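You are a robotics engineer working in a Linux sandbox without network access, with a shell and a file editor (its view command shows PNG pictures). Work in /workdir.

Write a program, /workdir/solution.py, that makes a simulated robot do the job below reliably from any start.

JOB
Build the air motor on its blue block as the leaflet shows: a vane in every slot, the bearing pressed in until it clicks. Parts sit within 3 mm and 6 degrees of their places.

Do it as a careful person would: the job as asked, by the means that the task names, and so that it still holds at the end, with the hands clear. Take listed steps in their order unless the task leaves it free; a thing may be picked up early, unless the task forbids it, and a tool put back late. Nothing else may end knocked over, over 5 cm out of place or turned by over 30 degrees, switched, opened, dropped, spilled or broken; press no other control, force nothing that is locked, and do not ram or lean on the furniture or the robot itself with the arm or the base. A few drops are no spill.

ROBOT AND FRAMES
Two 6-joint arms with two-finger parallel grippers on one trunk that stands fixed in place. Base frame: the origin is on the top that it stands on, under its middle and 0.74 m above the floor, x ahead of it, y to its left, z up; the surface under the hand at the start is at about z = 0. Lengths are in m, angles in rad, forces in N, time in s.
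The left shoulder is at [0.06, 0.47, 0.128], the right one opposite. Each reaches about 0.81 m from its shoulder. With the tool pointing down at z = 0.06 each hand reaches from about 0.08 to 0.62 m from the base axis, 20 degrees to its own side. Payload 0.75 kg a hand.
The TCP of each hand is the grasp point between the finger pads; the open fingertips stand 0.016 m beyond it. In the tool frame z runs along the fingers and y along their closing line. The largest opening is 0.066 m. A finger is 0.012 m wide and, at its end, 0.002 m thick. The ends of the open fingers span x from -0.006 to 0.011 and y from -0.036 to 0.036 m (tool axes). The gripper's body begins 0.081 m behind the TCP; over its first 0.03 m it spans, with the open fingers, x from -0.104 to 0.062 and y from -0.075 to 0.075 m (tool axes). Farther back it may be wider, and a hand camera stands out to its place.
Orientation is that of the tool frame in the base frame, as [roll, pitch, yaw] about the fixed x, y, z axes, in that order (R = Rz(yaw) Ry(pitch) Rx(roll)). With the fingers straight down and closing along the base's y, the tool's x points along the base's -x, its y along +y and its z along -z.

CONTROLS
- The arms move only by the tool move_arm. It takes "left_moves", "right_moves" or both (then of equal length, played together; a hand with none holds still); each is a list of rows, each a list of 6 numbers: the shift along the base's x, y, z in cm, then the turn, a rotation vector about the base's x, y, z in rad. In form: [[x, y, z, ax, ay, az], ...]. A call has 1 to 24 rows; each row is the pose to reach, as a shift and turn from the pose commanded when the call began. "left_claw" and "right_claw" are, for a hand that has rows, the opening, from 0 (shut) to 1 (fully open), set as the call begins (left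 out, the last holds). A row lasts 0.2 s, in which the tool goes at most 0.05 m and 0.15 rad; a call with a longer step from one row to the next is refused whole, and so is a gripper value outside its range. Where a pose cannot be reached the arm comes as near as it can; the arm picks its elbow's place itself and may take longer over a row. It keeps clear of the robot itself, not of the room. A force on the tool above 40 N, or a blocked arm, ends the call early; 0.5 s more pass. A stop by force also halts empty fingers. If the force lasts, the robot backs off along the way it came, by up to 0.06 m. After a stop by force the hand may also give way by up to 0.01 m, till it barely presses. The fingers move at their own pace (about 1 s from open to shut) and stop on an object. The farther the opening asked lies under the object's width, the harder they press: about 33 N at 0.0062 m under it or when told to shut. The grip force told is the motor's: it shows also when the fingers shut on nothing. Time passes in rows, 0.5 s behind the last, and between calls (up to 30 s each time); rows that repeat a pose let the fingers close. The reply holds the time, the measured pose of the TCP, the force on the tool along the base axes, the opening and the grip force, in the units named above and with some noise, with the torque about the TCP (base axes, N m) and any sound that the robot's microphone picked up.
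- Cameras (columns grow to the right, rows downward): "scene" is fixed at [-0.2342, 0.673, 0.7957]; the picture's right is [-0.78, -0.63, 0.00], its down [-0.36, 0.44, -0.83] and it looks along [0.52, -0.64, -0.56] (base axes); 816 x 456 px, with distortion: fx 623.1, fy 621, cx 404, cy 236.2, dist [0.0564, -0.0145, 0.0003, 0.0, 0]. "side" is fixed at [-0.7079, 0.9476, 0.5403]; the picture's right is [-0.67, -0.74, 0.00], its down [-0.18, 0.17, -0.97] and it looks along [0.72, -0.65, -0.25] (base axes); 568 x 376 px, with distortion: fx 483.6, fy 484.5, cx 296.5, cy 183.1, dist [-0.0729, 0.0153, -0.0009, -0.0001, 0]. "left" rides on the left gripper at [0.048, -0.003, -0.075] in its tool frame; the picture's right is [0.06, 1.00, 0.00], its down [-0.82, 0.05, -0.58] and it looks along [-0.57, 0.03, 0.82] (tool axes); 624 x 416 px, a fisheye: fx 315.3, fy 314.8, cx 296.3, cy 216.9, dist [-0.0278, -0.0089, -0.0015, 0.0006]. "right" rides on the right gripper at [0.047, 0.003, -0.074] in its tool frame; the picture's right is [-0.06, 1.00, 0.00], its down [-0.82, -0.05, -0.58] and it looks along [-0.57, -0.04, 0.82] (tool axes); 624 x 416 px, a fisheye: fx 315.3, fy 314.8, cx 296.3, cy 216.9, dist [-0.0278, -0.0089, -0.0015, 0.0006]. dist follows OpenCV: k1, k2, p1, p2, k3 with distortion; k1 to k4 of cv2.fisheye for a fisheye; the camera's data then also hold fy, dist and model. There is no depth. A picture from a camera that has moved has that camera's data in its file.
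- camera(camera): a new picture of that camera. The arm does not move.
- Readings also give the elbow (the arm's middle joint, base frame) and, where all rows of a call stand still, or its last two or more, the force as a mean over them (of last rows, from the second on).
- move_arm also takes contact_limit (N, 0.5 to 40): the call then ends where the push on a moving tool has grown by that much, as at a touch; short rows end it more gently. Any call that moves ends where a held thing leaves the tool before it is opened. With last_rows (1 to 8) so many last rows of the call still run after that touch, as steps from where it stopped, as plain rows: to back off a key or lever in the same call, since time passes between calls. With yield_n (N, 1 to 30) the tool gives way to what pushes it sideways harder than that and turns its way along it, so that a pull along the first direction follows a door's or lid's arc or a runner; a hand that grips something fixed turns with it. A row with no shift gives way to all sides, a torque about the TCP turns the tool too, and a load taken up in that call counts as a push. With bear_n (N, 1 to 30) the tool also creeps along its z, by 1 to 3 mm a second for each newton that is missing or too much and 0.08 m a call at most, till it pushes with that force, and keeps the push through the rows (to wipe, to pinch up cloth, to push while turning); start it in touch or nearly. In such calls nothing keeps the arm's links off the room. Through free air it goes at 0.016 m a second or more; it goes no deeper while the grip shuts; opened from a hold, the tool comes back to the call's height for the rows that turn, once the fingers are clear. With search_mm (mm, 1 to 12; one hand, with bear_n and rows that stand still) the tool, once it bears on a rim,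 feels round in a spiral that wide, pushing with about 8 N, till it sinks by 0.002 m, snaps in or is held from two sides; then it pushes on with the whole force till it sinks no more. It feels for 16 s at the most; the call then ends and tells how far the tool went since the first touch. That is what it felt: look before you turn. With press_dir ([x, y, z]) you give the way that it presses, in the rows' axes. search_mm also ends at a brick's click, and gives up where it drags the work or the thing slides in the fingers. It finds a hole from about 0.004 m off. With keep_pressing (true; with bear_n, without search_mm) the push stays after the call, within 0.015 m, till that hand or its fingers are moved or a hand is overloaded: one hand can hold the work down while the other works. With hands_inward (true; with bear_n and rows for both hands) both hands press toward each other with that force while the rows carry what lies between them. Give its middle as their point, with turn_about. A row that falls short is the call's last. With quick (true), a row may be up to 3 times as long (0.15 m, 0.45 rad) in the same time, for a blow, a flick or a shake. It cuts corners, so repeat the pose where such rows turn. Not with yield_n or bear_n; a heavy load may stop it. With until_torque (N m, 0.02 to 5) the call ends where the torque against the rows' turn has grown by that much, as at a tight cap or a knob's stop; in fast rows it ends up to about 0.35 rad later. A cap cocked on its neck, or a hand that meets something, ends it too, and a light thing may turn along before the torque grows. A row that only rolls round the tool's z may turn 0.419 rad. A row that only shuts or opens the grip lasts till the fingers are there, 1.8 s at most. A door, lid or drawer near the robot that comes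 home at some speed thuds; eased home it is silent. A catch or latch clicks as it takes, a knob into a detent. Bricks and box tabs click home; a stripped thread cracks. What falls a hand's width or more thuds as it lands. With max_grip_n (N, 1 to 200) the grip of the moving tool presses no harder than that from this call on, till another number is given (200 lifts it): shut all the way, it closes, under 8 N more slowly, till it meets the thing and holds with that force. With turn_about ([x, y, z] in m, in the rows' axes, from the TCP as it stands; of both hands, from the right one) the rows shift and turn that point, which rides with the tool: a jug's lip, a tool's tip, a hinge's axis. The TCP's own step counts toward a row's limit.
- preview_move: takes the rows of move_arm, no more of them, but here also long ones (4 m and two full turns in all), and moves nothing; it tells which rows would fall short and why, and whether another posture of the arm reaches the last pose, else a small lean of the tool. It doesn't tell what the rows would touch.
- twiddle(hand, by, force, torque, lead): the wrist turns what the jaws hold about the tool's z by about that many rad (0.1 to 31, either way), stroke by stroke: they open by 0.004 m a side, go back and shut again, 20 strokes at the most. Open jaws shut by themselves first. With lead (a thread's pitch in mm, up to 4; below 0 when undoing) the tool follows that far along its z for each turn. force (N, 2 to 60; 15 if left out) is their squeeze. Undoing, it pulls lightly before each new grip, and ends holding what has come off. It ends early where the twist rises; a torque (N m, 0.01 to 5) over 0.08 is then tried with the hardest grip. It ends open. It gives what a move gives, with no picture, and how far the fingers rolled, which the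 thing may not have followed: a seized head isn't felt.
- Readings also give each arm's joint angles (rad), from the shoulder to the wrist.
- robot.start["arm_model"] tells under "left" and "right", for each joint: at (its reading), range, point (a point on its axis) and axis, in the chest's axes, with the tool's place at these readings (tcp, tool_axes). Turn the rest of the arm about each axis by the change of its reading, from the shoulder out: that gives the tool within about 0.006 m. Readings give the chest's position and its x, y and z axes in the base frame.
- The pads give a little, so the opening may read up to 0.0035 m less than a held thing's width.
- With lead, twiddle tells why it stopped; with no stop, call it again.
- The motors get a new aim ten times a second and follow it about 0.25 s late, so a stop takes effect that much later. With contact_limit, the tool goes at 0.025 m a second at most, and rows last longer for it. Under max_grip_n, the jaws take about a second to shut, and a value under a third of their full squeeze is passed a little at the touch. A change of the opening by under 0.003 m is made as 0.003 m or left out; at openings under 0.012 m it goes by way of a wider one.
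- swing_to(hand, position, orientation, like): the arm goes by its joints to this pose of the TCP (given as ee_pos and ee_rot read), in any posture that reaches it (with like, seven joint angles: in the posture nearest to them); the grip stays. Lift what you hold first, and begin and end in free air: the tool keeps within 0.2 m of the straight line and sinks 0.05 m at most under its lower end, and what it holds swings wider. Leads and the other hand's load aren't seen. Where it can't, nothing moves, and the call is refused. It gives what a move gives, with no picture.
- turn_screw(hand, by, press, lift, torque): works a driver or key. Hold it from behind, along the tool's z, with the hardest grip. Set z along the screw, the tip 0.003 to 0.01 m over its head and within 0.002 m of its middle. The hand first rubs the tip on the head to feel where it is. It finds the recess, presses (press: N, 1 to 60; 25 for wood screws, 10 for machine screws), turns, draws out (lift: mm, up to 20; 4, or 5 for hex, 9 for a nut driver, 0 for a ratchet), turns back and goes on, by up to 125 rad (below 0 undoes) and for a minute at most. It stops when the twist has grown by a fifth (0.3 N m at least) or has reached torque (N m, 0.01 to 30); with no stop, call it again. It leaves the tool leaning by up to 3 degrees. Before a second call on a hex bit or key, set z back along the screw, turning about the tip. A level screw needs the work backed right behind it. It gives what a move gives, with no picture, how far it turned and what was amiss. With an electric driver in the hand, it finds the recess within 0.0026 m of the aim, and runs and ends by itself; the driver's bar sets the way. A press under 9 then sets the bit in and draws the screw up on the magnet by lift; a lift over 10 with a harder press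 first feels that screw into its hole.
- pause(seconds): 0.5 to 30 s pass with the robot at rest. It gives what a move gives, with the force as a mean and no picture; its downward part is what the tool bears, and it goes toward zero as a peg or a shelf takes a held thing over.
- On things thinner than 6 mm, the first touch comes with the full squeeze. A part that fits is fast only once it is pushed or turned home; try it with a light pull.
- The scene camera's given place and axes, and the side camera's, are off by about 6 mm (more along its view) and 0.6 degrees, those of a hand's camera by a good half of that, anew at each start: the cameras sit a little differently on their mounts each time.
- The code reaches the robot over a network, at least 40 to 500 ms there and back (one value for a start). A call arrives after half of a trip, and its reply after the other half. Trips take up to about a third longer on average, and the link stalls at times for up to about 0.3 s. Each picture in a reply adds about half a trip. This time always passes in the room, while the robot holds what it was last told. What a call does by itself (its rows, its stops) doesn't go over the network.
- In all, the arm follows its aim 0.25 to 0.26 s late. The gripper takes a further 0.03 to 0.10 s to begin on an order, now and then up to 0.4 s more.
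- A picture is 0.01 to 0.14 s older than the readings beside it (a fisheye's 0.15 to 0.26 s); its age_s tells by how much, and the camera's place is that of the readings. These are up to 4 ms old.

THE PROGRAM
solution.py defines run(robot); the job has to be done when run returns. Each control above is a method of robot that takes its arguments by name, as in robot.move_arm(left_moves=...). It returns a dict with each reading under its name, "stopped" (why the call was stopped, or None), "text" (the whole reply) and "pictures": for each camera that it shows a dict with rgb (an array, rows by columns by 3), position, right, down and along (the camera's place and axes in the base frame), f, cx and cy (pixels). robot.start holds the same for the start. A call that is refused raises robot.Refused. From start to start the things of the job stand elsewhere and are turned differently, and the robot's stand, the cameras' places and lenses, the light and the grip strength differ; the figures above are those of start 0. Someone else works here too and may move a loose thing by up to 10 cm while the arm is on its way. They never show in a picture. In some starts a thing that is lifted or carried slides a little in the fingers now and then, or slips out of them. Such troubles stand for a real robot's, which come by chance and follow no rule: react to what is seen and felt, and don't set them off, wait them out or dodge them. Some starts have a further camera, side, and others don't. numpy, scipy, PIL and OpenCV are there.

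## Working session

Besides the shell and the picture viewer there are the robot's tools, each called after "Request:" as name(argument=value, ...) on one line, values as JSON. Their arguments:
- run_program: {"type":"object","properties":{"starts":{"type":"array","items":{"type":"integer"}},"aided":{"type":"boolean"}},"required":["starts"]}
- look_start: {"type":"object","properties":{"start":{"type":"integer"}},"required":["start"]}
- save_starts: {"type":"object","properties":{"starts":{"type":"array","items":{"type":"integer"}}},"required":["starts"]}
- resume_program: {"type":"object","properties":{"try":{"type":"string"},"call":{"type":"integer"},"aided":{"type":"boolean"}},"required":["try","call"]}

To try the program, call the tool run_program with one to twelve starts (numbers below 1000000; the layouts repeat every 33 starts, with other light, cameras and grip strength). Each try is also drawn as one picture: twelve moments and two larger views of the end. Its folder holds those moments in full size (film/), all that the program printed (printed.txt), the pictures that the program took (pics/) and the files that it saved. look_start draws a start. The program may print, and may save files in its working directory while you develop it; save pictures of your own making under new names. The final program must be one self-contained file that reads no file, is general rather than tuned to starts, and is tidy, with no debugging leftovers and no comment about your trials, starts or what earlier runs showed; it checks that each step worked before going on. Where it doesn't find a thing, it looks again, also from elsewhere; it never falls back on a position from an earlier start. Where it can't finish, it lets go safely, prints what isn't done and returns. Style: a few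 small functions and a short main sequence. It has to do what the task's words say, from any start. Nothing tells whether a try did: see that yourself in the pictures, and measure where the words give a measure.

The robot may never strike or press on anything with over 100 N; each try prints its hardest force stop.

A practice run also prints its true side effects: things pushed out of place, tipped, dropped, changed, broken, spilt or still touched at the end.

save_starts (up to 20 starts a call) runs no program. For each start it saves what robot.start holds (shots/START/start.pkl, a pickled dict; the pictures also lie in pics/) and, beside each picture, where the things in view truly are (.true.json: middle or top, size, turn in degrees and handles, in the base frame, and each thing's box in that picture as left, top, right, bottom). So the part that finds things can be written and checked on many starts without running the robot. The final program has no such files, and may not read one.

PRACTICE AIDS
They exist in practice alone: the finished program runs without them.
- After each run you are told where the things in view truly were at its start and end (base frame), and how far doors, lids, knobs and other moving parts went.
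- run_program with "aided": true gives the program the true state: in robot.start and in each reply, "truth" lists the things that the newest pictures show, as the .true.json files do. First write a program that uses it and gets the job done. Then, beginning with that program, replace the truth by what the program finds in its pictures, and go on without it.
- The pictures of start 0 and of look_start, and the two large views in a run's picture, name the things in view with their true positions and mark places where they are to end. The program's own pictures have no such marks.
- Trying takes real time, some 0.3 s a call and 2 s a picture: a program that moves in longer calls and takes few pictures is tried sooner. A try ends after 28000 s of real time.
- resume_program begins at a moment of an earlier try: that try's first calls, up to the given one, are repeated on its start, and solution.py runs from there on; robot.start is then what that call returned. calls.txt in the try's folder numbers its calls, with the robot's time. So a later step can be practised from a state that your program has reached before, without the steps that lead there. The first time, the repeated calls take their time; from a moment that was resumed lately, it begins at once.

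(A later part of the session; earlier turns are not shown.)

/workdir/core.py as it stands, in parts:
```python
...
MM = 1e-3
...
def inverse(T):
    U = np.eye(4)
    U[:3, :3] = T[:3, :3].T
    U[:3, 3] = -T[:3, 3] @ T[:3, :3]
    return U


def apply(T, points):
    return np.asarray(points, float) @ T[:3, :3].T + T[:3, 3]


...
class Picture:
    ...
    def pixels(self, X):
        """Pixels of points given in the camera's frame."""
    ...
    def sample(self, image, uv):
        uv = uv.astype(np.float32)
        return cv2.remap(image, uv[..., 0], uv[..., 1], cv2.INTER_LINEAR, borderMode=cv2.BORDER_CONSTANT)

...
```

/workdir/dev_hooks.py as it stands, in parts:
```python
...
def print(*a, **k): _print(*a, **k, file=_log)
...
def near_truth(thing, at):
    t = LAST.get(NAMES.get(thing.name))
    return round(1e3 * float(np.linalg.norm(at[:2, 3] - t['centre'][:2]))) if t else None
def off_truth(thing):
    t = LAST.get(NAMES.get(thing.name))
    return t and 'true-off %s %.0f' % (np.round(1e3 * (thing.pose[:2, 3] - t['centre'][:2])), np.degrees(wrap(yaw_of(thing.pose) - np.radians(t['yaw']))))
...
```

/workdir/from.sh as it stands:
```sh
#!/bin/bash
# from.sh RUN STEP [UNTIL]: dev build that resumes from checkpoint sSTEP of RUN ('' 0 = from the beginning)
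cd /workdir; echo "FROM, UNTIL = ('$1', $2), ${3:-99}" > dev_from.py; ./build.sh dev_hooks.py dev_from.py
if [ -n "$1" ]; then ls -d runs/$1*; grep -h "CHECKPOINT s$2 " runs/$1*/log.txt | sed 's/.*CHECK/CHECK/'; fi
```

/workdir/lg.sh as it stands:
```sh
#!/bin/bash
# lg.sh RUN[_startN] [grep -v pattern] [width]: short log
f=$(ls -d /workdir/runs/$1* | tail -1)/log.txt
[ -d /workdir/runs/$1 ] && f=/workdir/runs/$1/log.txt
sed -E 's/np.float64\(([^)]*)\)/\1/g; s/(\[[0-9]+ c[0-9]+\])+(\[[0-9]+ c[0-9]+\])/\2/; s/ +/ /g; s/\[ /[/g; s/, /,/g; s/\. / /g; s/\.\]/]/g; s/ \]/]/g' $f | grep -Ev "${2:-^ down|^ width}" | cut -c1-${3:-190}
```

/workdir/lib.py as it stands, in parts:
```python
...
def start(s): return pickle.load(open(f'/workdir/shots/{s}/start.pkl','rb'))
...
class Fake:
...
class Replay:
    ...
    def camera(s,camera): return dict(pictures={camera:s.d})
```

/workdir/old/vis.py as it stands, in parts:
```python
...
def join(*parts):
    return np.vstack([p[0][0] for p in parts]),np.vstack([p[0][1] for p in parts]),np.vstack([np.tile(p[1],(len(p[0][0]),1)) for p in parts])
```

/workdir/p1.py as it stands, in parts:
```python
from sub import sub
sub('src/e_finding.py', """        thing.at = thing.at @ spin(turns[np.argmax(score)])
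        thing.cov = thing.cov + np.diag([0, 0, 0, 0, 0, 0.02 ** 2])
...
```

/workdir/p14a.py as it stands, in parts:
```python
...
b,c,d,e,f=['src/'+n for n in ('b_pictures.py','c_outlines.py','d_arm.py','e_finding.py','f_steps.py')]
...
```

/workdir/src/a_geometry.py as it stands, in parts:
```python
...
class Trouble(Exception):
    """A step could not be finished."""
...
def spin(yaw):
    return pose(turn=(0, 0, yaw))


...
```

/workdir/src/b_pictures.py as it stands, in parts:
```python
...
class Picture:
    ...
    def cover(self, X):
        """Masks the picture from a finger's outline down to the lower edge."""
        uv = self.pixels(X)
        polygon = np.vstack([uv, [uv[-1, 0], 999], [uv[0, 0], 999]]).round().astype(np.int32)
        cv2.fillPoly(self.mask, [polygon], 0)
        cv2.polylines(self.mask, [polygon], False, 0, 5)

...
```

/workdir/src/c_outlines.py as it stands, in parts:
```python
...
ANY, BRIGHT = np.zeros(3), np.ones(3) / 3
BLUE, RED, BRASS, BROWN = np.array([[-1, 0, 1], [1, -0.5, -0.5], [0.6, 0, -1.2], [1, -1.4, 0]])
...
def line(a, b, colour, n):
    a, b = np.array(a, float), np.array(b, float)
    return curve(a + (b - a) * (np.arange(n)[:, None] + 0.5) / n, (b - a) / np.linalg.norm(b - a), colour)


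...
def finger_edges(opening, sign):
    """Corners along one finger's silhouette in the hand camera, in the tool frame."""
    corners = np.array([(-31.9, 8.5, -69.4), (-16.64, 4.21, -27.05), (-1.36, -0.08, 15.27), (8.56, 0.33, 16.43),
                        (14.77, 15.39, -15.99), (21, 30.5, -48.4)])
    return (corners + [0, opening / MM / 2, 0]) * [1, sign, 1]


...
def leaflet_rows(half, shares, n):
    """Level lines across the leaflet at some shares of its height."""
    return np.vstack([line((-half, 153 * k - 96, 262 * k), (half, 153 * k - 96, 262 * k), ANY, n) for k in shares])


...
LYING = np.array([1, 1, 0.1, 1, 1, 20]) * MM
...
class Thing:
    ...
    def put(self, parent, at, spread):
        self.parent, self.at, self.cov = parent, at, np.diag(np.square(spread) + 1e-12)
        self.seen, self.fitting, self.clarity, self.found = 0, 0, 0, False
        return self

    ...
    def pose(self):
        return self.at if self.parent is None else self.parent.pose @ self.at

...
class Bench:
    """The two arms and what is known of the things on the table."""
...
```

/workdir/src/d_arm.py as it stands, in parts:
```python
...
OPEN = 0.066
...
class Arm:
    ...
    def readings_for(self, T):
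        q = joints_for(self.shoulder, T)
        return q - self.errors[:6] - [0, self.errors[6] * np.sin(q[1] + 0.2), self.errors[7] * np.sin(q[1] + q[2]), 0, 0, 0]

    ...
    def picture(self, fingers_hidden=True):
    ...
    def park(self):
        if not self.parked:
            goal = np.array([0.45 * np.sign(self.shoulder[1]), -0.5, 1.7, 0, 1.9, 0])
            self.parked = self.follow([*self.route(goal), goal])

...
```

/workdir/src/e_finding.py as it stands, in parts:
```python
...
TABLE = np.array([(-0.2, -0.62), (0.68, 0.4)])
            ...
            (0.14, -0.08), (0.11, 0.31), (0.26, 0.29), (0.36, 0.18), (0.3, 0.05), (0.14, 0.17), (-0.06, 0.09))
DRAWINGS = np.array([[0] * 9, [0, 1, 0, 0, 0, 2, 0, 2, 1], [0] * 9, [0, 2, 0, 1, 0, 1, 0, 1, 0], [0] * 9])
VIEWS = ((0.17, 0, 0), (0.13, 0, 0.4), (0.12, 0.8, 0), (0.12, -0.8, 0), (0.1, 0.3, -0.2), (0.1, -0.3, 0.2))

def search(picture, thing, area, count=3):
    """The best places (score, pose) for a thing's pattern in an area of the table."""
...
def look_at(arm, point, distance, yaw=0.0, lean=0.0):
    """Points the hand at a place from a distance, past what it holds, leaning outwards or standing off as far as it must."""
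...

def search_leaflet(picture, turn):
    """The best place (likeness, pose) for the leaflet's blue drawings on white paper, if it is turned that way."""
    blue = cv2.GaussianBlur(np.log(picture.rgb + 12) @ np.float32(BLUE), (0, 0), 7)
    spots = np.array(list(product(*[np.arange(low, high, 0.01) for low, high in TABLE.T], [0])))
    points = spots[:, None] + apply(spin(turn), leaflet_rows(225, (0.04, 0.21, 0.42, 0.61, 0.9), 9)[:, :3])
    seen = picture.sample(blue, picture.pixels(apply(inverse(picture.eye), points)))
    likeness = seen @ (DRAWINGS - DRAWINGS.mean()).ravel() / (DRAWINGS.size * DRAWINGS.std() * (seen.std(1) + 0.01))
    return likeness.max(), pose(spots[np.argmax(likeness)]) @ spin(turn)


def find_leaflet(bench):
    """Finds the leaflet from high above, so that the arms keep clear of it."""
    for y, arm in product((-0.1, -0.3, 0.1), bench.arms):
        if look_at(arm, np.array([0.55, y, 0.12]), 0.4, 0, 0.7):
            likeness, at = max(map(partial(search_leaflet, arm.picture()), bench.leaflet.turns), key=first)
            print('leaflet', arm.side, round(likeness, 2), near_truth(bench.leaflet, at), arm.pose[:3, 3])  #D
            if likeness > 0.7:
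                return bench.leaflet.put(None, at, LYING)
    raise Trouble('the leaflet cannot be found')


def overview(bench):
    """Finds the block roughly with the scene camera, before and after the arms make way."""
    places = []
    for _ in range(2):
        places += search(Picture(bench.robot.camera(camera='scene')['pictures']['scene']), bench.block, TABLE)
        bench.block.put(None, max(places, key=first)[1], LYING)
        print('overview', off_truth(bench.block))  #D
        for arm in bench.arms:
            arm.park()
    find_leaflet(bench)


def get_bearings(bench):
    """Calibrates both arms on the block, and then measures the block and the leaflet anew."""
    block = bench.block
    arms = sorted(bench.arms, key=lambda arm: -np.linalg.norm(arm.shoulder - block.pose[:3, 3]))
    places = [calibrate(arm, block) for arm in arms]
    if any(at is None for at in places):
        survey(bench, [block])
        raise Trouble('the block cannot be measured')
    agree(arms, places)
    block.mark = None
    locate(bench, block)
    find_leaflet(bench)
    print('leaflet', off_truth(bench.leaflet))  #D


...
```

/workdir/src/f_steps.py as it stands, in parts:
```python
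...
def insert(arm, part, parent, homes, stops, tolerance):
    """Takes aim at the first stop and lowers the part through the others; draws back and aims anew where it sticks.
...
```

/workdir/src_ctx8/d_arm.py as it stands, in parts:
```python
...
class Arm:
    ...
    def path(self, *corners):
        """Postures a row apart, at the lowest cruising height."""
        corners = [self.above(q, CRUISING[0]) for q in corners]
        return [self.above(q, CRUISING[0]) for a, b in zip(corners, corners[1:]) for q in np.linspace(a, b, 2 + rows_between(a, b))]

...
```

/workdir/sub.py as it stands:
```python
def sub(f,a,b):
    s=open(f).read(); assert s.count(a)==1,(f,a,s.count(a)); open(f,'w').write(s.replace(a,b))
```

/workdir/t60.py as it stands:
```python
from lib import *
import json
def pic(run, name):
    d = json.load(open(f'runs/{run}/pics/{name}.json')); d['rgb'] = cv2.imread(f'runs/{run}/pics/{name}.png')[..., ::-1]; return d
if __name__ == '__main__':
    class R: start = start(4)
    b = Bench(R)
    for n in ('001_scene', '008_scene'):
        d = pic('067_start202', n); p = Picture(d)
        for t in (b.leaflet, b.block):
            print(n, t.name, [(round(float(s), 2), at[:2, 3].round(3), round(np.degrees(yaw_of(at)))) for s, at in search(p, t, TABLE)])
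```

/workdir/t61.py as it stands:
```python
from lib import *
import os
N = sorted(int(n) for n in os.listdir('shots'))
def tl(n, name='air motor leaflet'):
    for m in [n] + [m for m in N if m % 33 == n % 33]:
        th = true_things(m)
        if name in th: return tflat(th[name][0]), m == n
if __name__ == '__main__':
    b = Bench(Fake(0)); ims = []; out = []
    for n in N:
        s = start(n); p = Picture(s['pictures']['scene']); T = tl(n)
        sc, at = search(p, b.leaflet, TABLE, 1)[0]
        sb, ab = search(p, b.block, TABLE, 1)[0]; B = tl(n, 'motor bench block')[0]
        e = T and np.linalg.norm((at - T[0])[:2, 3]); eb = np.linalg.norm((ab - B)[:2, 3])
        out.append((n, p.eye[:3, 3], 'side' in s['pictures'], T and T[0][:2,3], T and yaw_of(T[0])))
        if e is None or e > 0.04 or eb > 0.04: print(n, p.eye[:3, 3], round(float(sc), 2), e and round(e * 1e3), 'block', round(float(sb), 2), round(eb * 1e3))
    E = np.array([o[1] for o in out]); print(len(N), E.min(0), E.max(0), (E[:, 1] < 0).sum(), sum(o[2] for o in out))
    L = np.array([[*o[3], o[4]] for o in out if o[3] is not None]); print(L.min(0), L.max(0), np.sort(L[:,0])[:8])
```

Request:
run_program(starts=[200,202,210,25,27,49], aided=true)

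```text
start 200: the program ran to its end; ended at 141 s after 51 calls; force stops 0; side effects: none; picture: runs/070_start200/film.png
truly, at the start (base frame, m): motor bench block middle [0.391, -0.175, 0.017], turned -9.0 degrees; motor cylinder middle [0.167, 0.115, 0.023], turned -35.0 degrees; dowel pin middle [0.294, 0.171, 0.039], turned -76.0 degrees; motor rotor middle [0.203, 0.005, 0.042], turned -158.0 degrees; rotor vane middle [0.196, -0.077, 0.028], turned 21.0 degrees; rotor vane middle [0.209, -0.111, 0.028], turned 21.0 degrees; rotor vane middle [0.221, -0.144, 0.028], turned 21.0 degrees; rotor vane middle [0.234, -0.178, 0.028], turned 21.0 degrees; rotor vane middle [0.247, -0.211, 0.028], turned 21.0 degrees; rotor vane middle [0.26, -0.245, 0.028], turned 21.0 degrees; front end plate middle [0.329, -0.348, 0.006], turned 44.0 degrees; ball bearing middle [0.393, 0.038, 0.004], turned -54.0 degrees; vane holder middle [0.228, -0.161, 0.009], turned -69.0 degrees; rotor holder middle [0.285, 0.208, 0.01], turned -76.0 degrees; air motor leaflet middle [0.577, -0.027, 0.133], turned -89.0 degrees
truly, at the end (base frame, m): motor bench block middle [0.391, -0.175, 0.017], turned -9.0 degrees; motor cylinder middle [0.167, 0.115, 0.023], turned -35.0 degrees; dowel pin middle [0.294, 0.171, 0.039], turned -76.0 degrees; motor rotor middle [0.203, 0.005, 0.042], turned -158.0 degrees; rotor vane middle [0.196, -0.077, 0.028], turned 21.0 degrees; rotor vane middle [0.209, -0.111, 0.028], turned 21.0 degrees; rotor vane middle [0.221, -0.144, 0.028], turned 21.0 degrees; rotor vane middle [0.234, -0.178, 0.028], turned 21.0 degrees; rotor vane middle [0.247, -0.211, 0.028], turned 21.0 degrees; rotor vane middle [0.26, -0.245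, 0.028], turned 21.0 degrees; front end plate middle [0.329, -0.348, 0.006], turned 44.0 degrees; ball bearing middle [0.393, 0.038, 0.004], turned -54.0 degrees

start 202: the program ran to its end; ended at 365 s after 120 calls; force stops 0; side effects: none; picture: runs/070_start202/film.png
truly, at the start (base frame, m): motor bench block middle [0.16, -0.153, 0.017], turned 112.0 degrees; motor cylinder middle [0.16, 0.152, 0.023], turned 179.0 degrees; dowel pin middle [0.07, 0.217, 0.039], turned -57.0 degrees; motor rotor middle [0.085, 0.098, 0.042], turned -174.0 degrees; rotor vane middle [0.044, -0.094, 0.028], turned -1.0 degrees; rotor vane middle [0.043, -0.13, 0.028], turned -1.0 degrees; rotor vane middle [0.043, -0.166, 0.028], turned -1.0 degrees; rotor vane middle [0.042, -0.202, 0.028], turned -1.0 degrees; rotor vane middle [0.041, -0.238, 0.028], turned -1.0 degrees; rotor vane middle [0.041, -0.274, 0.028], turned -1.0 degrees; front end plate middle [-0.115, -0.004, 0.006], turned -42.0 degrees; ball bearing middle [0.21, 0.01, 0.004], turned -135.0 degrees; air motor leaflet middle [0.358, -0.049, 0.133], turned -89.0 degrees; vane holder middle [0.042, -0.184, 0.009], turned -91.0 degrees; rotor holder middle [0.049, 0.248, 0.01], turned -57.0 degrees
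truly, at the end (base frame, m): motor bench block middle [0.16, -0.153, 0.017], turned 112.0 degrees; motor cylinder middle [0.16, 0.152, 0.023], turned 179.0 degrees; dowel pin middle [0.07, 0.217, 0.039], turned -57.0 degrees; motor rotor middle [0.085, 0.098, 0.042], turned -174.0 degrees; rotor vane middle [0.044, -0.094, 0.028], turned -1.0 degrees; rotor vane middle [0.043, -0.13, 0.028], turned -1.0 degrees; rotor vane middle [0.043, -0.166, 0.028], turned -1.0 degrees; rotor vane middle [0.042, -0.202, 0.028], turned -1.0 degrees; rotor vane middle [0.041, -0.238, 0.028], turned -1.0 degrees; rotor vane middle [0.041, -0.274, 0.028], turned -1.0 degrees; front end plate middle [-0.115, -0.004, 0.006], turned -42.0 degrees; ball bearing middle [0.21, 0.01, 0.004], turned -135.0 degrees

start 210: the program ran to its end; ended at 141 s after 50 calls; force stops 0; side effects: none; picture: runs/070_start210/film.png
truly, at the start (base frame, m): motor bench block middle [0.198, -0.223, 0.017], turned 94.0 degrees; motor cylinder middle [0.223, -0.102, 0.023], turned 129.0 degrees; dowel pin middle [0.366, -0.014, 0.039], turned -69.0 degrees; motor rotor middle [0.365, 0.161, 0.042], turned -170.0 degrees; rotor vane middle [0.272, -0.355, 0.028], turned -15.0 degrees; rotor vane middle [0.263, -0.389, 0.028], turned -15.0 degrees; rotor vane middle [0.253, -0.424, 0.028], turned -15.0 degrees; rotor vane middle [0.244, -0.459, 0.028], turned -15.0 degrees; rotor vane middle [0.235, -0.494, 0.028], turned -15.0 degrees; rotor vane middle [0.226, -0.529, 0.028], turned -15.0 degrees; front end plate middle [0.402, -0.209, 0.006], turned 63.0 degrees; ball bearing middle [0.376, -0.406, 0.004], turned -71.0 degrees; vane holder middle [0.249, -0.442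, 0.009], turned -105.0 degrees; air motor leaflet middle [0.606, -0.307, 0.133], turned -93.0 degrees; fuse stand middle [0.275, 0.69, 0.007], turned 0.0 degrees
truly, at the end (base frame, m): motor bench block middle [0.198, -0.223, 0.017], turned 94.0 degrees; motor cylinder middle [0.223, -0.102, 0.023], turned 129.0 degrees; dowel pin middle [0.366, -0.014, 0.039], turned -69.0 degrees; motor rotor middle [0.365, 0.161, 0.042], turned -170.0 degrees; rotor vane middle [0.272, -0.355, 0.028], turned -15.0 degrees; rotor vane middle [0.263, -0.389, 0.028], turned -15.0 degrees; rotor vane middle [0.253, -0.424, 0.028], turned -15.0 degrees; rotor vane middle [0.244, -0.459, 0.028], turned -15.0 degrees; rotor vane middle [0.235, -0.494, 0.028], turned -15.0 degrees; rotor vane middle [0.226, -0.529, 0.028], turned -15.0 degrees; front end plate middle [0.402, -0.209, 0.006], turned 63.0 degrees; ball bearing middle [0.376, -0.406, 0.004], turned -71.0 degrees; vane holder middle [0.249, -0.442, 0.009], turned -105.0 degrees; fuse stand middle [0.275, 0.69, 0.007], turned 0.0 degrees

start 25: the program ran to its end; ended at 362 s after 119 calls; force stops 0; side effects: none; picture: runs/070_start25/film.png
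truly, at the start (base frame, m): motor bench block middle [0.293, 0.02, 0.017], turned -144.0 degrees; motor cylinder middle [0.287, -0.219, 0.023], turned -133.0 degrees; dowel pin middle [0.279, 0.205, 0.039], turned -85.0 degrees; motor rotor middle [0.142, 0.16, 0.042], turned -133.0 degrees; rotor vane middle [0.082, -0.125, 0.028], turned 19.0 degrees; rotor vane middle [0.094, -0.159, 0.028], turned 19.0 degrees; rotor vane middle [0.105, -0.194, 0.028], turned 19.0 degrees; rotor vane middle [0.117, -0.228, 0.028], turned 19.0 degrees; rotor vane middle [0.129, -0.262, 0.028], turned 19.0 degrees; rotor vane middle [0.14, -0.296, 0.028], turned 19.0 degrees; front end plate middle [0.194, -0.421, 0.006], turned -159.0 degrees; ball bearing middle [0.36, -0.407, 0.004], turned -137.0 degrees; air motor leaflet middle [0.544, -0.032, 0.133], turned -93.0 degrees; rotor holder middle [0.276, 0.243, 0.01], turned -85.0 degrees; vane holder middle [0.111, -0.211, 0.009], turned -71.0 degrees
truly, at the end (base frame, m): motor bench block middle [0.293, 0.02, 0.017], turned -144.0 degrees; motor cylinder middle [0.287, -0.219, 0.023], turned -133.0 degrees; dowel pin middle [0.279, 0.205, 0.039], turned -85.0 degrees; motor rotor middle [0.142, 0.16, 0.042], turned -133.0 degrees; rotor vane middle [0.082, -0.125, 0.028], turned 19.0 degrees; rotor vane middle [0.094, -0.159, 0.028], turned 19.0 degrees; rotor vane middle [0.105, -0.194, 0.028], turned 19.0 degrees; rotor vane middle [0.117, -0.228, 0.028], turned 19.0 degrees; rotor vane middle [0.129, -0.262, 0.028], turned 19.0 degrees; rotor vane middle [0.14, -0.296, 0.028], turned 19.0 degrees; front end plate middle [0.194, -0.421, 0.006], turned -159.0 degrees; ball bearing middle [0.36, -0.407, 0.004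], turned -137.0 degrees; fuse stand middle [0.225, 0.84, 0.007], turned 0.0 degrees

start 27: the program ran to its end; ended at 262 s after 85 calls; force stops 0; side effects: none; picture: runs/070_start27/film.png
truly, at the start (base frame, m): motor bench block middle [0.337, 0.061, 0.017], turned -122.0 degrees; motor cylinder middle [0.195, 0.019, 0.023], turned 22.0 degrees; dowel pin middle [0.233, 0.223, 0.039], turned -115.0 degrees; motor rotor middle [0.106, 0.168, 0.042], turned -157.0 degrees; rotor vane middle [0.138, -0.222, 0.028], turned 26.0 degrees; rotor vane middle [0.154, -0.255, 0.028], turned 26.0 degrees; rotor vane middle [0.17, -0.287, 0.028], turned 26.0 degrees; rotor vane middle [0.185, -0.319, 0.028], turned 26.0 degrees; rotor vane middle [0.201, -0.352, 0.028], turned 26.0 degrees; rotor vane middle [0.217, -0.384, 0.028], turned 26.0 degrees; front end plate middle [0.256, -0.112, 0.006], turned -163.0 degrees; ball bearing middle [0.119, -0.02, 0.004], turned 161.0 degrees; air motor leaflet middle [0.575, 0.03, 0.133], turned -90.0 degrees; rotor holder middle [0.248, 0.258, 0.01], turned -115.0 degrees; vane holder middle [0.178, -0.303, 0.009], turned -64.0 degrees
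truly, at the end (base frame, m): motor bench block middle [0.337, 0.061, 0.017], turned -122.0 degrees; motor cylinder middle [0.195, 0.019, 0.023], turned 22.0 degrees; dowel pin middle [0.233, 0.223, 0.039], turned -115.0 degrees; motor rotor middle [0.106, 0.168, 0.042], turned -157.0 degrees; rotor vane middle [0.138, -0.222, 0.028], turned 26.0 degrees; rotor vane middle [0.154, -0.255, 0.028], turned 26.0 degrees; rotor vane middle [0.17, -0.287, 0.028], turned 26.0 degrees; rotor vane middle [0.185, -0.319, 0.028], turned 26.0 degrees; rotor vane middle [0.201, -0.352, 0.028], turned 26.0 degrees; rotor vane middle [0.217, -0.384, 0.028], turned 26.0 degrees; front end plate middle [0.256, -0.112, 0.006], turned -163.0 degrees; ball bearing middle [0.119, -0.02, 0.004], turned 161.0 degrees; vane holder middle [0.178, -0.303, 0.009], turned -64.0 degrees; rotor holder middle [0.248, 0.258, 0.01], turned -115.0 degrees

start 49: the program ran to its end; ended at 131 s after 46 calls; force stops 0; side effects: none; picture: runs/070_start49/film.png
truly, at the start (base frame, m): motor bench block middle [0.247, 0.091, 0.017], turned -88.0 degrees; motor cylinder middle [0.448, 0.089, 0.023], turned -174.0 degrees; dowel pin middle [0.276, 0.226, 0.039], turned -77.0 degrees; motor rotor middle [0.364, 0.058, 0.042], turned -120.0 degrees; rotor vane middle [0.091, -0.107, 0.028], turned 27.0 degrees; rotor vane middle [0.107, -0.139, 0.028], turned 27.0 degrees; rotor vane middle [0.124, -0.171, 0.028], turned 27.0 degrees; rotor vane middle [0.14, -0.203, 0.028], turned 27.0 degrees; rotor vane middle [0.157, -0.235, 0.028], turned 27.0 degrees; rotor vane middle [0.173, -0.266, 0.028], turned 27.0 degrees; front end plate middle [0.297, -0.117, 0.006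], turned 157.0 degrees; ball bearing middle [0.128, -0.036, 0.004], turned 1.0 degrees; rotor holder middle [0.267, 0.263, 0.01], turned -77.0 degrees; air motor leaflet middle [0.619, -0.047, 0.133], turned -88.0 degrees; vane holder middle [0.132, -0.187, 0.009], turned -63.0 degrees
truly, at the end (base frame, m): motor bench block middle [0.247, 0.091, 0.017], turned -88.0 degrees; motor cylinder middle [0.448, 0.089, 0.023], turned -174.0 degrees; dowel pin middle [0.276, 0.226, 0.039], turned -77.0 degrees; motor rotor middle [0.364, 0.058, 0.042], turned -120.0 degrees; rotor vane middle [0.091, -0.107, 0.028], turned 27.0 degrees; rotor vane middle [0.107, -0.139, 0.028], turned 27.0 degrees; rotor vane middle [0.124, -0.171, 0.028], turned 27.0 degrees; rotor vane middle [0.14, -0.203, 0.028], turned 27.0 degrees; rotor vane middle [0.157, -0.235, 0.028], turned 27.0 degrees; rotor vane middle [0.173, -0.266, 0.028], turned 27.0 degrees; front end plate middle [0.297, -0.117, 0.006], turned 157.0 degrees; ball bearing middle [0.128, -0.036, 0.004], turned 1.0 degrees; rotor holder middle [0.267, 0.263, 0.01], turned -77.0 degrees
```

```bash
cd /workdir && for n in 200 202 210 25 27 49; do echo "== $n"; ./lg.sh 070_start$n 'calibrate|CHECK|STEP|truth|guess' 60 | head -9 | tr '\n' ';'; echo; done; python - <<'E'
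import cv2,glob,numpy as np
a=[]
for n in (200,202,210,25,27,49):
    x=[f for f in sorted(glob.glob(f'runs/070_start{n}/pics/*right.png'))][1]
    a.append(cv2.putText(cv2.resize(cv2.imread(x),(468,312),interpolation=cv2.INTER_AREA),str(n),(150,20),0,.6,(0,255,255),1))
cv2.imwrite('/workdir/v/a.png',np.vstack([np.hstack(a[i:i+3]) for i in (0,3)]))
E
```

```text
== 200
overview true-off [6 -1] -179;overview true-off [6 -1] -179;leaflet right 0.67 23 [0.35 -0.25 0.43];leaflet left 0.71 18 [0.37 0.12 0.4];[13 c44] spot block True 156 156 [3.89 -4.22] true-off [5 -6;leaflet right 0.65 35 [0.35 -0.25 0.43];leaflet left 0.76 10 [0.36 0.11 0.4];leaflet true-off [-7 7] 1;END 51 122 cam 20 move 94 cpu 9 [[]];
== 202
overview true-off [3 1] -91;overview true-off [3 1] -91;leaflet right 0.41 55 [0.35 -0.25 0.43];leaflet left 0.55 114 [0.37 0.12 0.4];leaflet right 0.42 277 [0.3 -0.39 0.43];leaflet left 0.58 255 [0.37 -0.02 0.33];leaflet right 0.46 362 [0.36 -0.11 0.39];leaflet left 0.6 82 [0.34 0.26 0.44];TROUBLE overview the leaflet cannot be found;
== 210
overview true-off [-5 -13] -1;overview true-off [-5 -13] -1;leaflet right 0.57 31 [0.35 -0.25 0.43];leaflet left 0.7 24 [0.37 0.11 0.4];[13 c43] spot block True 153 153 [-1.97 1.78] true-off [-2 -;leaflet right 0.57 29 [0.35 -0.25 0.43];leaflet left 0.71 23 [0.37 0.11 0.4];leaflet true-off [-16 17] 2;END 50 120 cam 21 move 91 cpu 9 [[]];
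== 25
overview true-off [14 -4] 178;overview true-off [14 -4] 178;leaflet right 0.64 14 [0.35 -0.25 0.43];leaflet left 0.58 41 [0.37 0.12 0.4];leaflet right 0.66 30 [0.3 -0.39 0.43];leaflet left 0.5 116 [0.37 -0.02 0.33];leaflet right 0.51 25 [0.37 -0.11 0.39];leaflet left 0.65 44 [0.34 0.26 0.44];TROUBLE overview the leaflet cannot be found;
== 27
overview true-off [15 -12] -90;overview true-off [15 -12] -90;leaflet right 0.67 50 [0.35 -0.25 0.43];leaflet left 0.64 27 [0.37 0.12 0.4];leaflet right 0.64 62 [0.3 -0.39 0.43];leaflet left 0.33 356 [0.37 -0.02 0.33];leaflet right 0.53 103 [0.37 -0.12 0.39];leaflet left 0.74 5 [0.34 0.26 0.44];[13 c61] spot block True 160 160 [2 1.42] true-off [-2 1] -0;
== 49
overview true-off [3 0] 91;overview true-off [3 0] 91;leaflet right 0.71 7 [0.35 -0.25 0.43];[13 c38] spot block True 152 152 [-6.94 -3.53] true-off [-0 ;leaflet right 0.66 34 [0.35 -0.25 0.43];leaflet left 0.73 9 [0.37 0.12 0.4];leaflet true-off [-9 -3] -3;END 46 113 cam 20 move 85 cpu 8 [[]];
```

View /workdir/v/a.png

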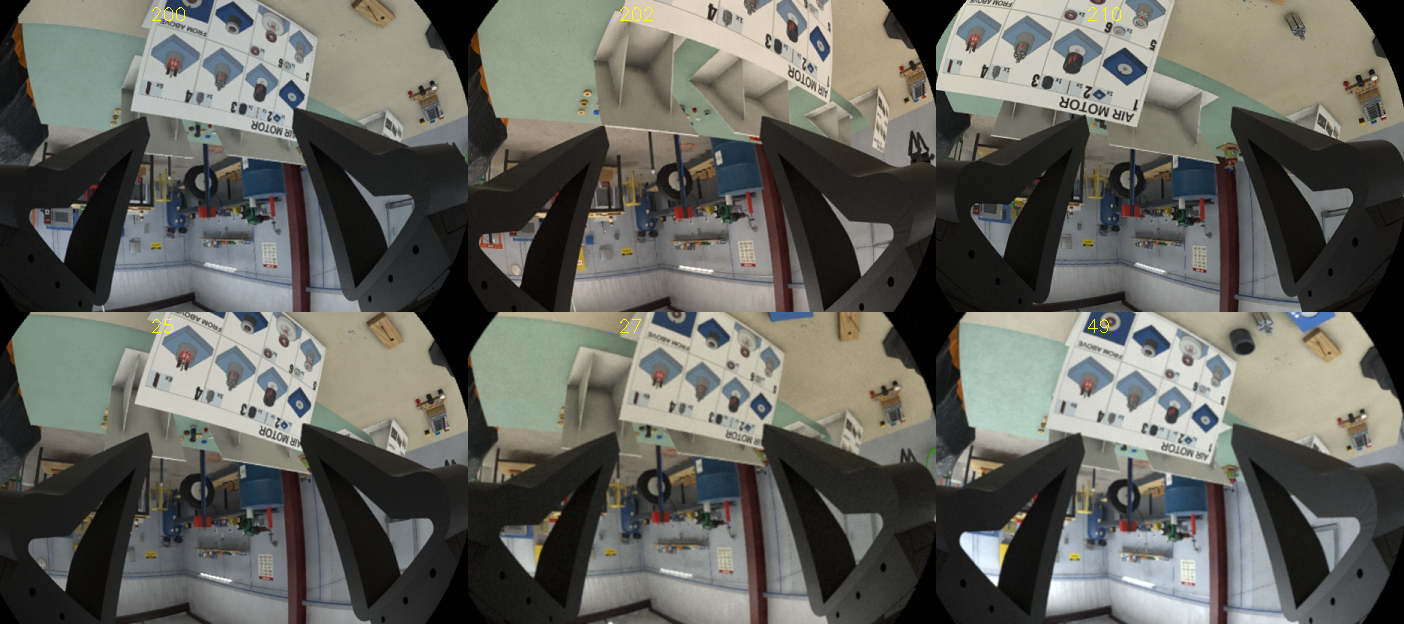

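```bash
cd /workdir && cat > t65.py <<'E'
from t61 import *
u, k = np.meshgrid(np.linspace(-200, 200, 17), np.arange(0.98, 0, -0.06))
P = np.stack([u, -96 + 153 * k, 262 * k], -1) * MM
M = []
for n in (0, 5, 6, 10, 12, 13, 46, 47):
    p = Picture(start(n)['pictures']['scene']); b = Bench(Fake(n))
    s, T = max(map(partial(search_leaflet, p), b.leaflet.turns), key=first); print(n, round(s, 2), ((T - tl(n)[0])[:2, 3] * 1e3).round(), end='; ')
    blue = cv2.GaussianBlur(np.log(p.rgb + 12) @ np.float32(BLUE), (0, 0), 7)
    m = p.sample(blue, p.pixels(apply(inverse(p.eye) @ tl(n)[0], P))); M.append(m - np.percentile(m, 10))
print(); print('    ', u[0].astype(int))
for kk, r in zip(k[:, 0], np.mean(M, 0)): print('%.2f' % kk, ' '.join('%4d' % v for v in r * 100))
E
python t65.py
```

```text
0 0.72 [-15.   8.]; 5 0.73 [-11.  14.]; 6 0.74 [-6. 17.]; 10 0.73 [-20.  -5.]; 12 0.73 [-6.  7.]; 13 0.7 [-11.   7.]; 46 0.69 [19. 27.]; 47 0.73 [-6.  4.]; 
     [-200 -175 -150 -125 -100  -75  -50  -25    0   25   50   75  100  125  150  175  200]
0.98    1    1    2    2    2    2    2    2    2    2    3    3    3    3    4    4    5
0.92    1    2    3    5    5    3    4    4    3    2    2    3    2    2    2    3    4
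0.86    2    2    4   10    9    6    6    6    4    2    3    4    3    2    3    4    5
0.80    3    5    6    7    6    4    4    4    3    2    2    3    2    1    1    3    5
0.74    8   19   24   15    6    4    4    4    3    4    3    3    3    2    0    1    4
0.68   15   35   40   35   19   11    8    9    9   10    9   10    9    8    4    5    6
0.62   17   40   45   40   25   19   17   17   16   18   17   17   16   16   15   12    8
0.56    7   22   33   28   14   15   19   16   12   15   18   16   12   13   15   12    5
0.50    0    4   10   10    5    5    9    8    4    5    9    9    6    5    7    5    0
0.44    0    1    3    4    3    2    3    2    1    2    3    4    5    6    5    3   -1
0.38    0    1    2    3    2    1    2    3    3    4    5    7   13   19   19   14    3
0.32    1    2    2    2    1    0    0    3    9   15   16   18   24   32   34   30   14
0.26    4    7    6    6    3    0   -3    1   15   30   34   34   34   34   30   30   18
0.20    8   16   14   15    9    2   -1    1   11   29   39   37   36   36   29   26   16
0.14    7   17   20   18   13    6    1    2    5   12   22   23   25   33   33   28   15
0.08    1    7   12   11    9    5    1    3    4    2    4    5    8   16   20   18    9
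0.02   -4   -2    0    0    0    0   -3   -2   -1   -3   -4   -4   -3   -1    0    0   -1
```

```bash
cd /workdir && cat > p14c.py <<'E'
import sys,re; sys.path.insert(0,'.')
from sub import sub
e='src/e_finding.py'
sub(e,"""DRAWINGS = np.array([[0] * 9, [0, 1, 0, 0, 0, 2, 0, 2, 1], [0] * 9, [0, 2, 0, 1, 0, 1, 0, 1, 0], [0] * 9])
""","""LEAFLET_BLUES = {0.94: '000000000', 0.81: '000000000', 0.68: '242111100', 0.58: '142212121',
                 0.44: '000000000', 0.29: '000012332', 0.17: '121013332', 0.03: '000000000'}
""")
s=open(e).read(); a=s.index('def search_leaflet'); b=s.index('def overview')
s=s[:a]+'''def search_leaflet(picture, turn):
    """The best place (likeness, pose) for the leaflet's blue drawings on white paper, if it is turned that way."""
    spots = np.array(list(product(*[np.arange(low, high, 0.01) for low, high in TABLE.T], [0])))
    points = spots[:, None] + apply(spin(turn), leaflet_rows(225, LEAFLET_BLUES, 9)[:, :3])
    uv = picture.pixels(apply(inverse(picture.eye), points))
    blues = picture.sample(cv2.GaussianBlur(np.log(picture.rgb + 12) @ np.float32(BLUE), (0, 0), 6), uv)
    seen, printed = picture.sample(picture.mask, uv) + 1e-6, np.array(list(''.join(LEAFLET_BLUES.values())), float)
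    a, b = [seen * (shade - np.mean(seen * shade, 1)[:, None] / seen.mean(1)[:, None]) for shade in (blues, printed)]
    likeness = np.mean(a * b, 1) / ((a.std(1) + 0.005) * printed.std())
    return likeness.max(), pose(spots[np.argmax(likeness)]) @ spin(turn)


def find_leaflet(bench):
    """Finds the leaflet from high above, so that the arms keep clear of it."""
    places = [(0, None)]
    for (x, y), arm in product(((0.42, 0.15), (0.3, 0.18), (0.44, 0.3)), bench.arms):
        if max(map(first, places)) < 0.75 and look_at(arm, np.array([x, y * np.sign(arm.shoulder[1]), 0]), 0.48, 0, 0.45):
            places += map(partial(search_leaflet, arm.picture()), bench.leaflet.turns)
            print('leaflet', arm.side, round(max(map(first, places)), 2), near_truth(bench.leaflet, max(places, key=first)[1]))  #D
    if max(map(first, places)) < 0.6:
        raise Trouble('the leaflet cannot be found')
    bench.leaflet.put(None, max(places, key=first)[1], LYING)


'''+s[b:]
open(e,'w').write(s)
E
python p14c.py; cat > t63.py <<'E'
from t61 import *
from t60 import pic
import time, sys
b = Bench(Fake(0)); out = []
for n in map(int, sys.argv[1:]):
    T = tl(n)[0]
    for f in sorted(glob.glob(f'runs/067_start{n}/pics/*.png'))[2:33:2] + sorted(glob.glob(f'runs/070_start{n}/pics/*.png'))[5:9]:
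        name = f.split('/')[-1][:-4]; p = Picture(pic(f.split('/')[1], name)); t0 = time.time()
        if p.fisheye:
            arm = b.arms['left' in name]
            for sign in (1, -1):
                corners = finger_edges(OPEN, sign) + np.outer([2, 2, 1, 0, 0, 0], [0, sign, 0])
                p.cover(apply(inverse(arm.mount), np.vstack([line(a, c, ANY, 8) for a, c in zip(corners, corners[1:])])[:, :3]))
        s, at = max(map(partial(search_leaflet, p), b.leaflet.turns), key=first)
        out.append((int(s * 100), int(1e3 * np.linalg.norm((at - T)[:2, 3]))))
print(round(time.time() - t0, 1), ' '.join('%d:%d' % o for o in sorted(out)))
E
export OMP_NUM_THREADS=1; python t63.py 200 210 & python t63.py 202 203; wait
```

```text
1.9 43:181 45:206 45:211 46:184 48:12 48:56 48:237 49:43 49:181 49:329 50:10 50:24 50:86 50:98 51:157 51:249 53:59 55:32 55:52 56:81 57:48 57:141 59:14 59:112 59:455 63:34 65:50 68:41 69:34 72:11 78:18 79:29 85:11 85:11 90:33 90:33
1.8 41:303 41:313 42:120 44:426 46:340 46:359 47:27 47:159 47:391 48:429 49:21 49:426 50:389 51:28 51:389 51:751 53:26 53:526 54:23 56:718 57:37 59:77 61:261 63:13 63:13 63:13 63:31 65:17 65:17 68:17 68:27 69:40 74:45 78:27 80:14 88:45 91:33 92:23 92:23 92:23
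```

```bash
cd /workdir && cat > t66.py <<'E'
from t61 import *
b = Bench(Fake(0)); L = {n: tl(n)[0] for n in range(33) if tl(n)}; P = leaflet_rows(225, LEAFLET_BLUES, 9)[:, :3]
W = np.array(list(''.join(LEAFLET_BLUES.values())), float); W = (W - W.mean()) ** 2
for arm in b.arms:
    p = Picture(start(0)['pictures'][arm.side])
    for sign in (1, -1):
        corners = finger_edges(OPEN, sign) + np.outer([2, 2, 1, 0, 0, 0], [0, sign, 0])
        p.cover(apply(inverse(arm.mount), np.vstack([line(a, c, ANY, 8) for a, c in zip(corners, corners[1:])])[:, :3]))
    got = []; arm.travel = got.append; out = []
    for x, y, d, lean in product((0.3, 0.36, 0.42, 0.5), (0.1, 0.17, 0.24), (0.42, 0.5, 0.58), (0.3, 0.45, 0.6, 0.75)):
        if look_at(arm, np.array([x, y * np.sign(arm.shoulder[1]), 0]), d, 0, lean) and got[-1][2, 3] > 0.33:
            v = {n: p.sample(p.mask, p.pixels(apply(inverse(got[-1] @ arm.mount) @ T, [P])))[0] @ W / W.sum() for n, T in L.items()}
            out.append((round(np.mean(list(v.values())), 2), round(np.min(list(v.values())), 2), round(v[4], 2), round(v[12], 2), x, y, d, lean, got[-1][:3, 3].round(2).tolist(), arm.readings_for(got[-1])[:3].round(2).tolist()))
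    for o in sorted(out)[::-1][:6]: print(arm.side, *o)
E
python t66.py
```

```text
right 0.99 0.92 0.92 0.97 0.42 0.17 0.58 0.6 [0.17, -0.38, 0.48] [0.69, -0.69, 1.3]
right 0.99 0.92 0.92 0.97 0.42 0.17 0.58 0.3 [0.17, -0.38, 0.48] [0.69, -0.69, 1.3]
right 0.98 0.86 0.86 0.97 0.42 0.1 0.58 0.6 [0.19, -0.33, 0.48] [0.8, -0.58, 1.27]
right 0.98 0.86 0.86 0.97 0.42 0.1 0.58 0.45 [0.18, -0.35, 0.46] [0.8, -0.72, 1.43]
right 0.98 0.86 0.86 0.97 0.42 0.1 0.58 0.3 [0.19, -0.33, 0.48] [0.8, -0.58, 1.27]
right 0.98 0.77 0.77 0.97 0.42 0.17 0.5 0.6 [0.2, -0.35, 0.41] [0.69, -0.75, 1.64]
left 0.99 0.88 0.99 1.0 0.36 0.1 0.58 0.45 [0.14, 0.37, 0.46] [-0.89, -0.8, 1.44]
left 0.98 0.85 0.99 1.0 0.36 0.1 0.58 0.6 [0.15, 0.35, 0.48] [-0.89, -0.67, 1.3]
left 0.98 0.85 0.99 1.0 0.36 0.1 0.58 0.3 [0.15, 0.35, 0.48] [-0.89, -0.67, 1.3]
left 0.98 0.83 0.95 0.89 0.42 0.1 0.58 0.45 [0.18, 0.35, 0.46] [-0.8, -0.72, 1.43]
left 0.98 0.83 0.93 0.89 0.42 0.1 0.58 0.6 [0.19, 0.33, 0.48] [-0.8, -0.58, 1.27]
left 0.98 0.83 0.93 0.89 0.42 0.1 0.58 0.3 [0.19, 0.33, 0.48] [-0.8, -0.58, 1.27]
```

```bash
cd /workdir && cat > p14d.py <<'E'
import sys,re; sys.path.insert(0,'.')
from sub import sub
e='src/e_finding.py'
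s=open(e).read(); a=s.index('def find_leaflet'); b=s.index('def get_bearings')
s=s[:a]+'''def spot_leaflet(leaflet, picture):
    """Takes the leaflet's place from a picture that shows it clearly; tells whether this one does."""
    likeness, at = max(map(partial(search_leaflet, picture), leaflet.turns), key=first)
    print('leaflet', round(likeness, 2), near_truth(leaflet, at))  #D
    return likeness > 0.68 and leaflet.put(None, at, LYING).known


def find_leaflet(bench):
    """Finds the leaflet from high above, so that the arms keep clear of it."""
    for (x, y), arm in product(((0.42, 0.14), (0.33, 0.1), (0.45, 0.25)), bench.arms):
        point = np.array([x, y * np.sign(arm.shoulder[1]), 0])
        if look_at(arm, point, 0.56, 0, 0.6) and spot_leaflet(bench.leaflet, arm.picture()):
            break
    if not bench.leaflet.known:
        raise Trouble('the leaflet cannot be found')


def overview(bench):
    """Finds the block and the leaflet roughly with the scene camera, before and after the arms make way."""
    places = []
    for _ in range(2):
        scene = Picture(bench.robot.camera(camera='scene')['pictures']['scene'])
        places += search(scene, bench.block, TABLE)
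        bench.block.put(None, max(places, key=first)[1], LYING)
        spot_leaflet(bench.leaflet, scene)
        print('overview', off_truth(bench.block))  #D
        for arm in bench.arms:
            arm.park()
    if not bench.leaflet.known:
        find_leaflet(bench)


'''+s[b:]
open(e,'w').write(s)
E
python p14d.py; ./from.sh '' 0
```

```text
(no output)
```

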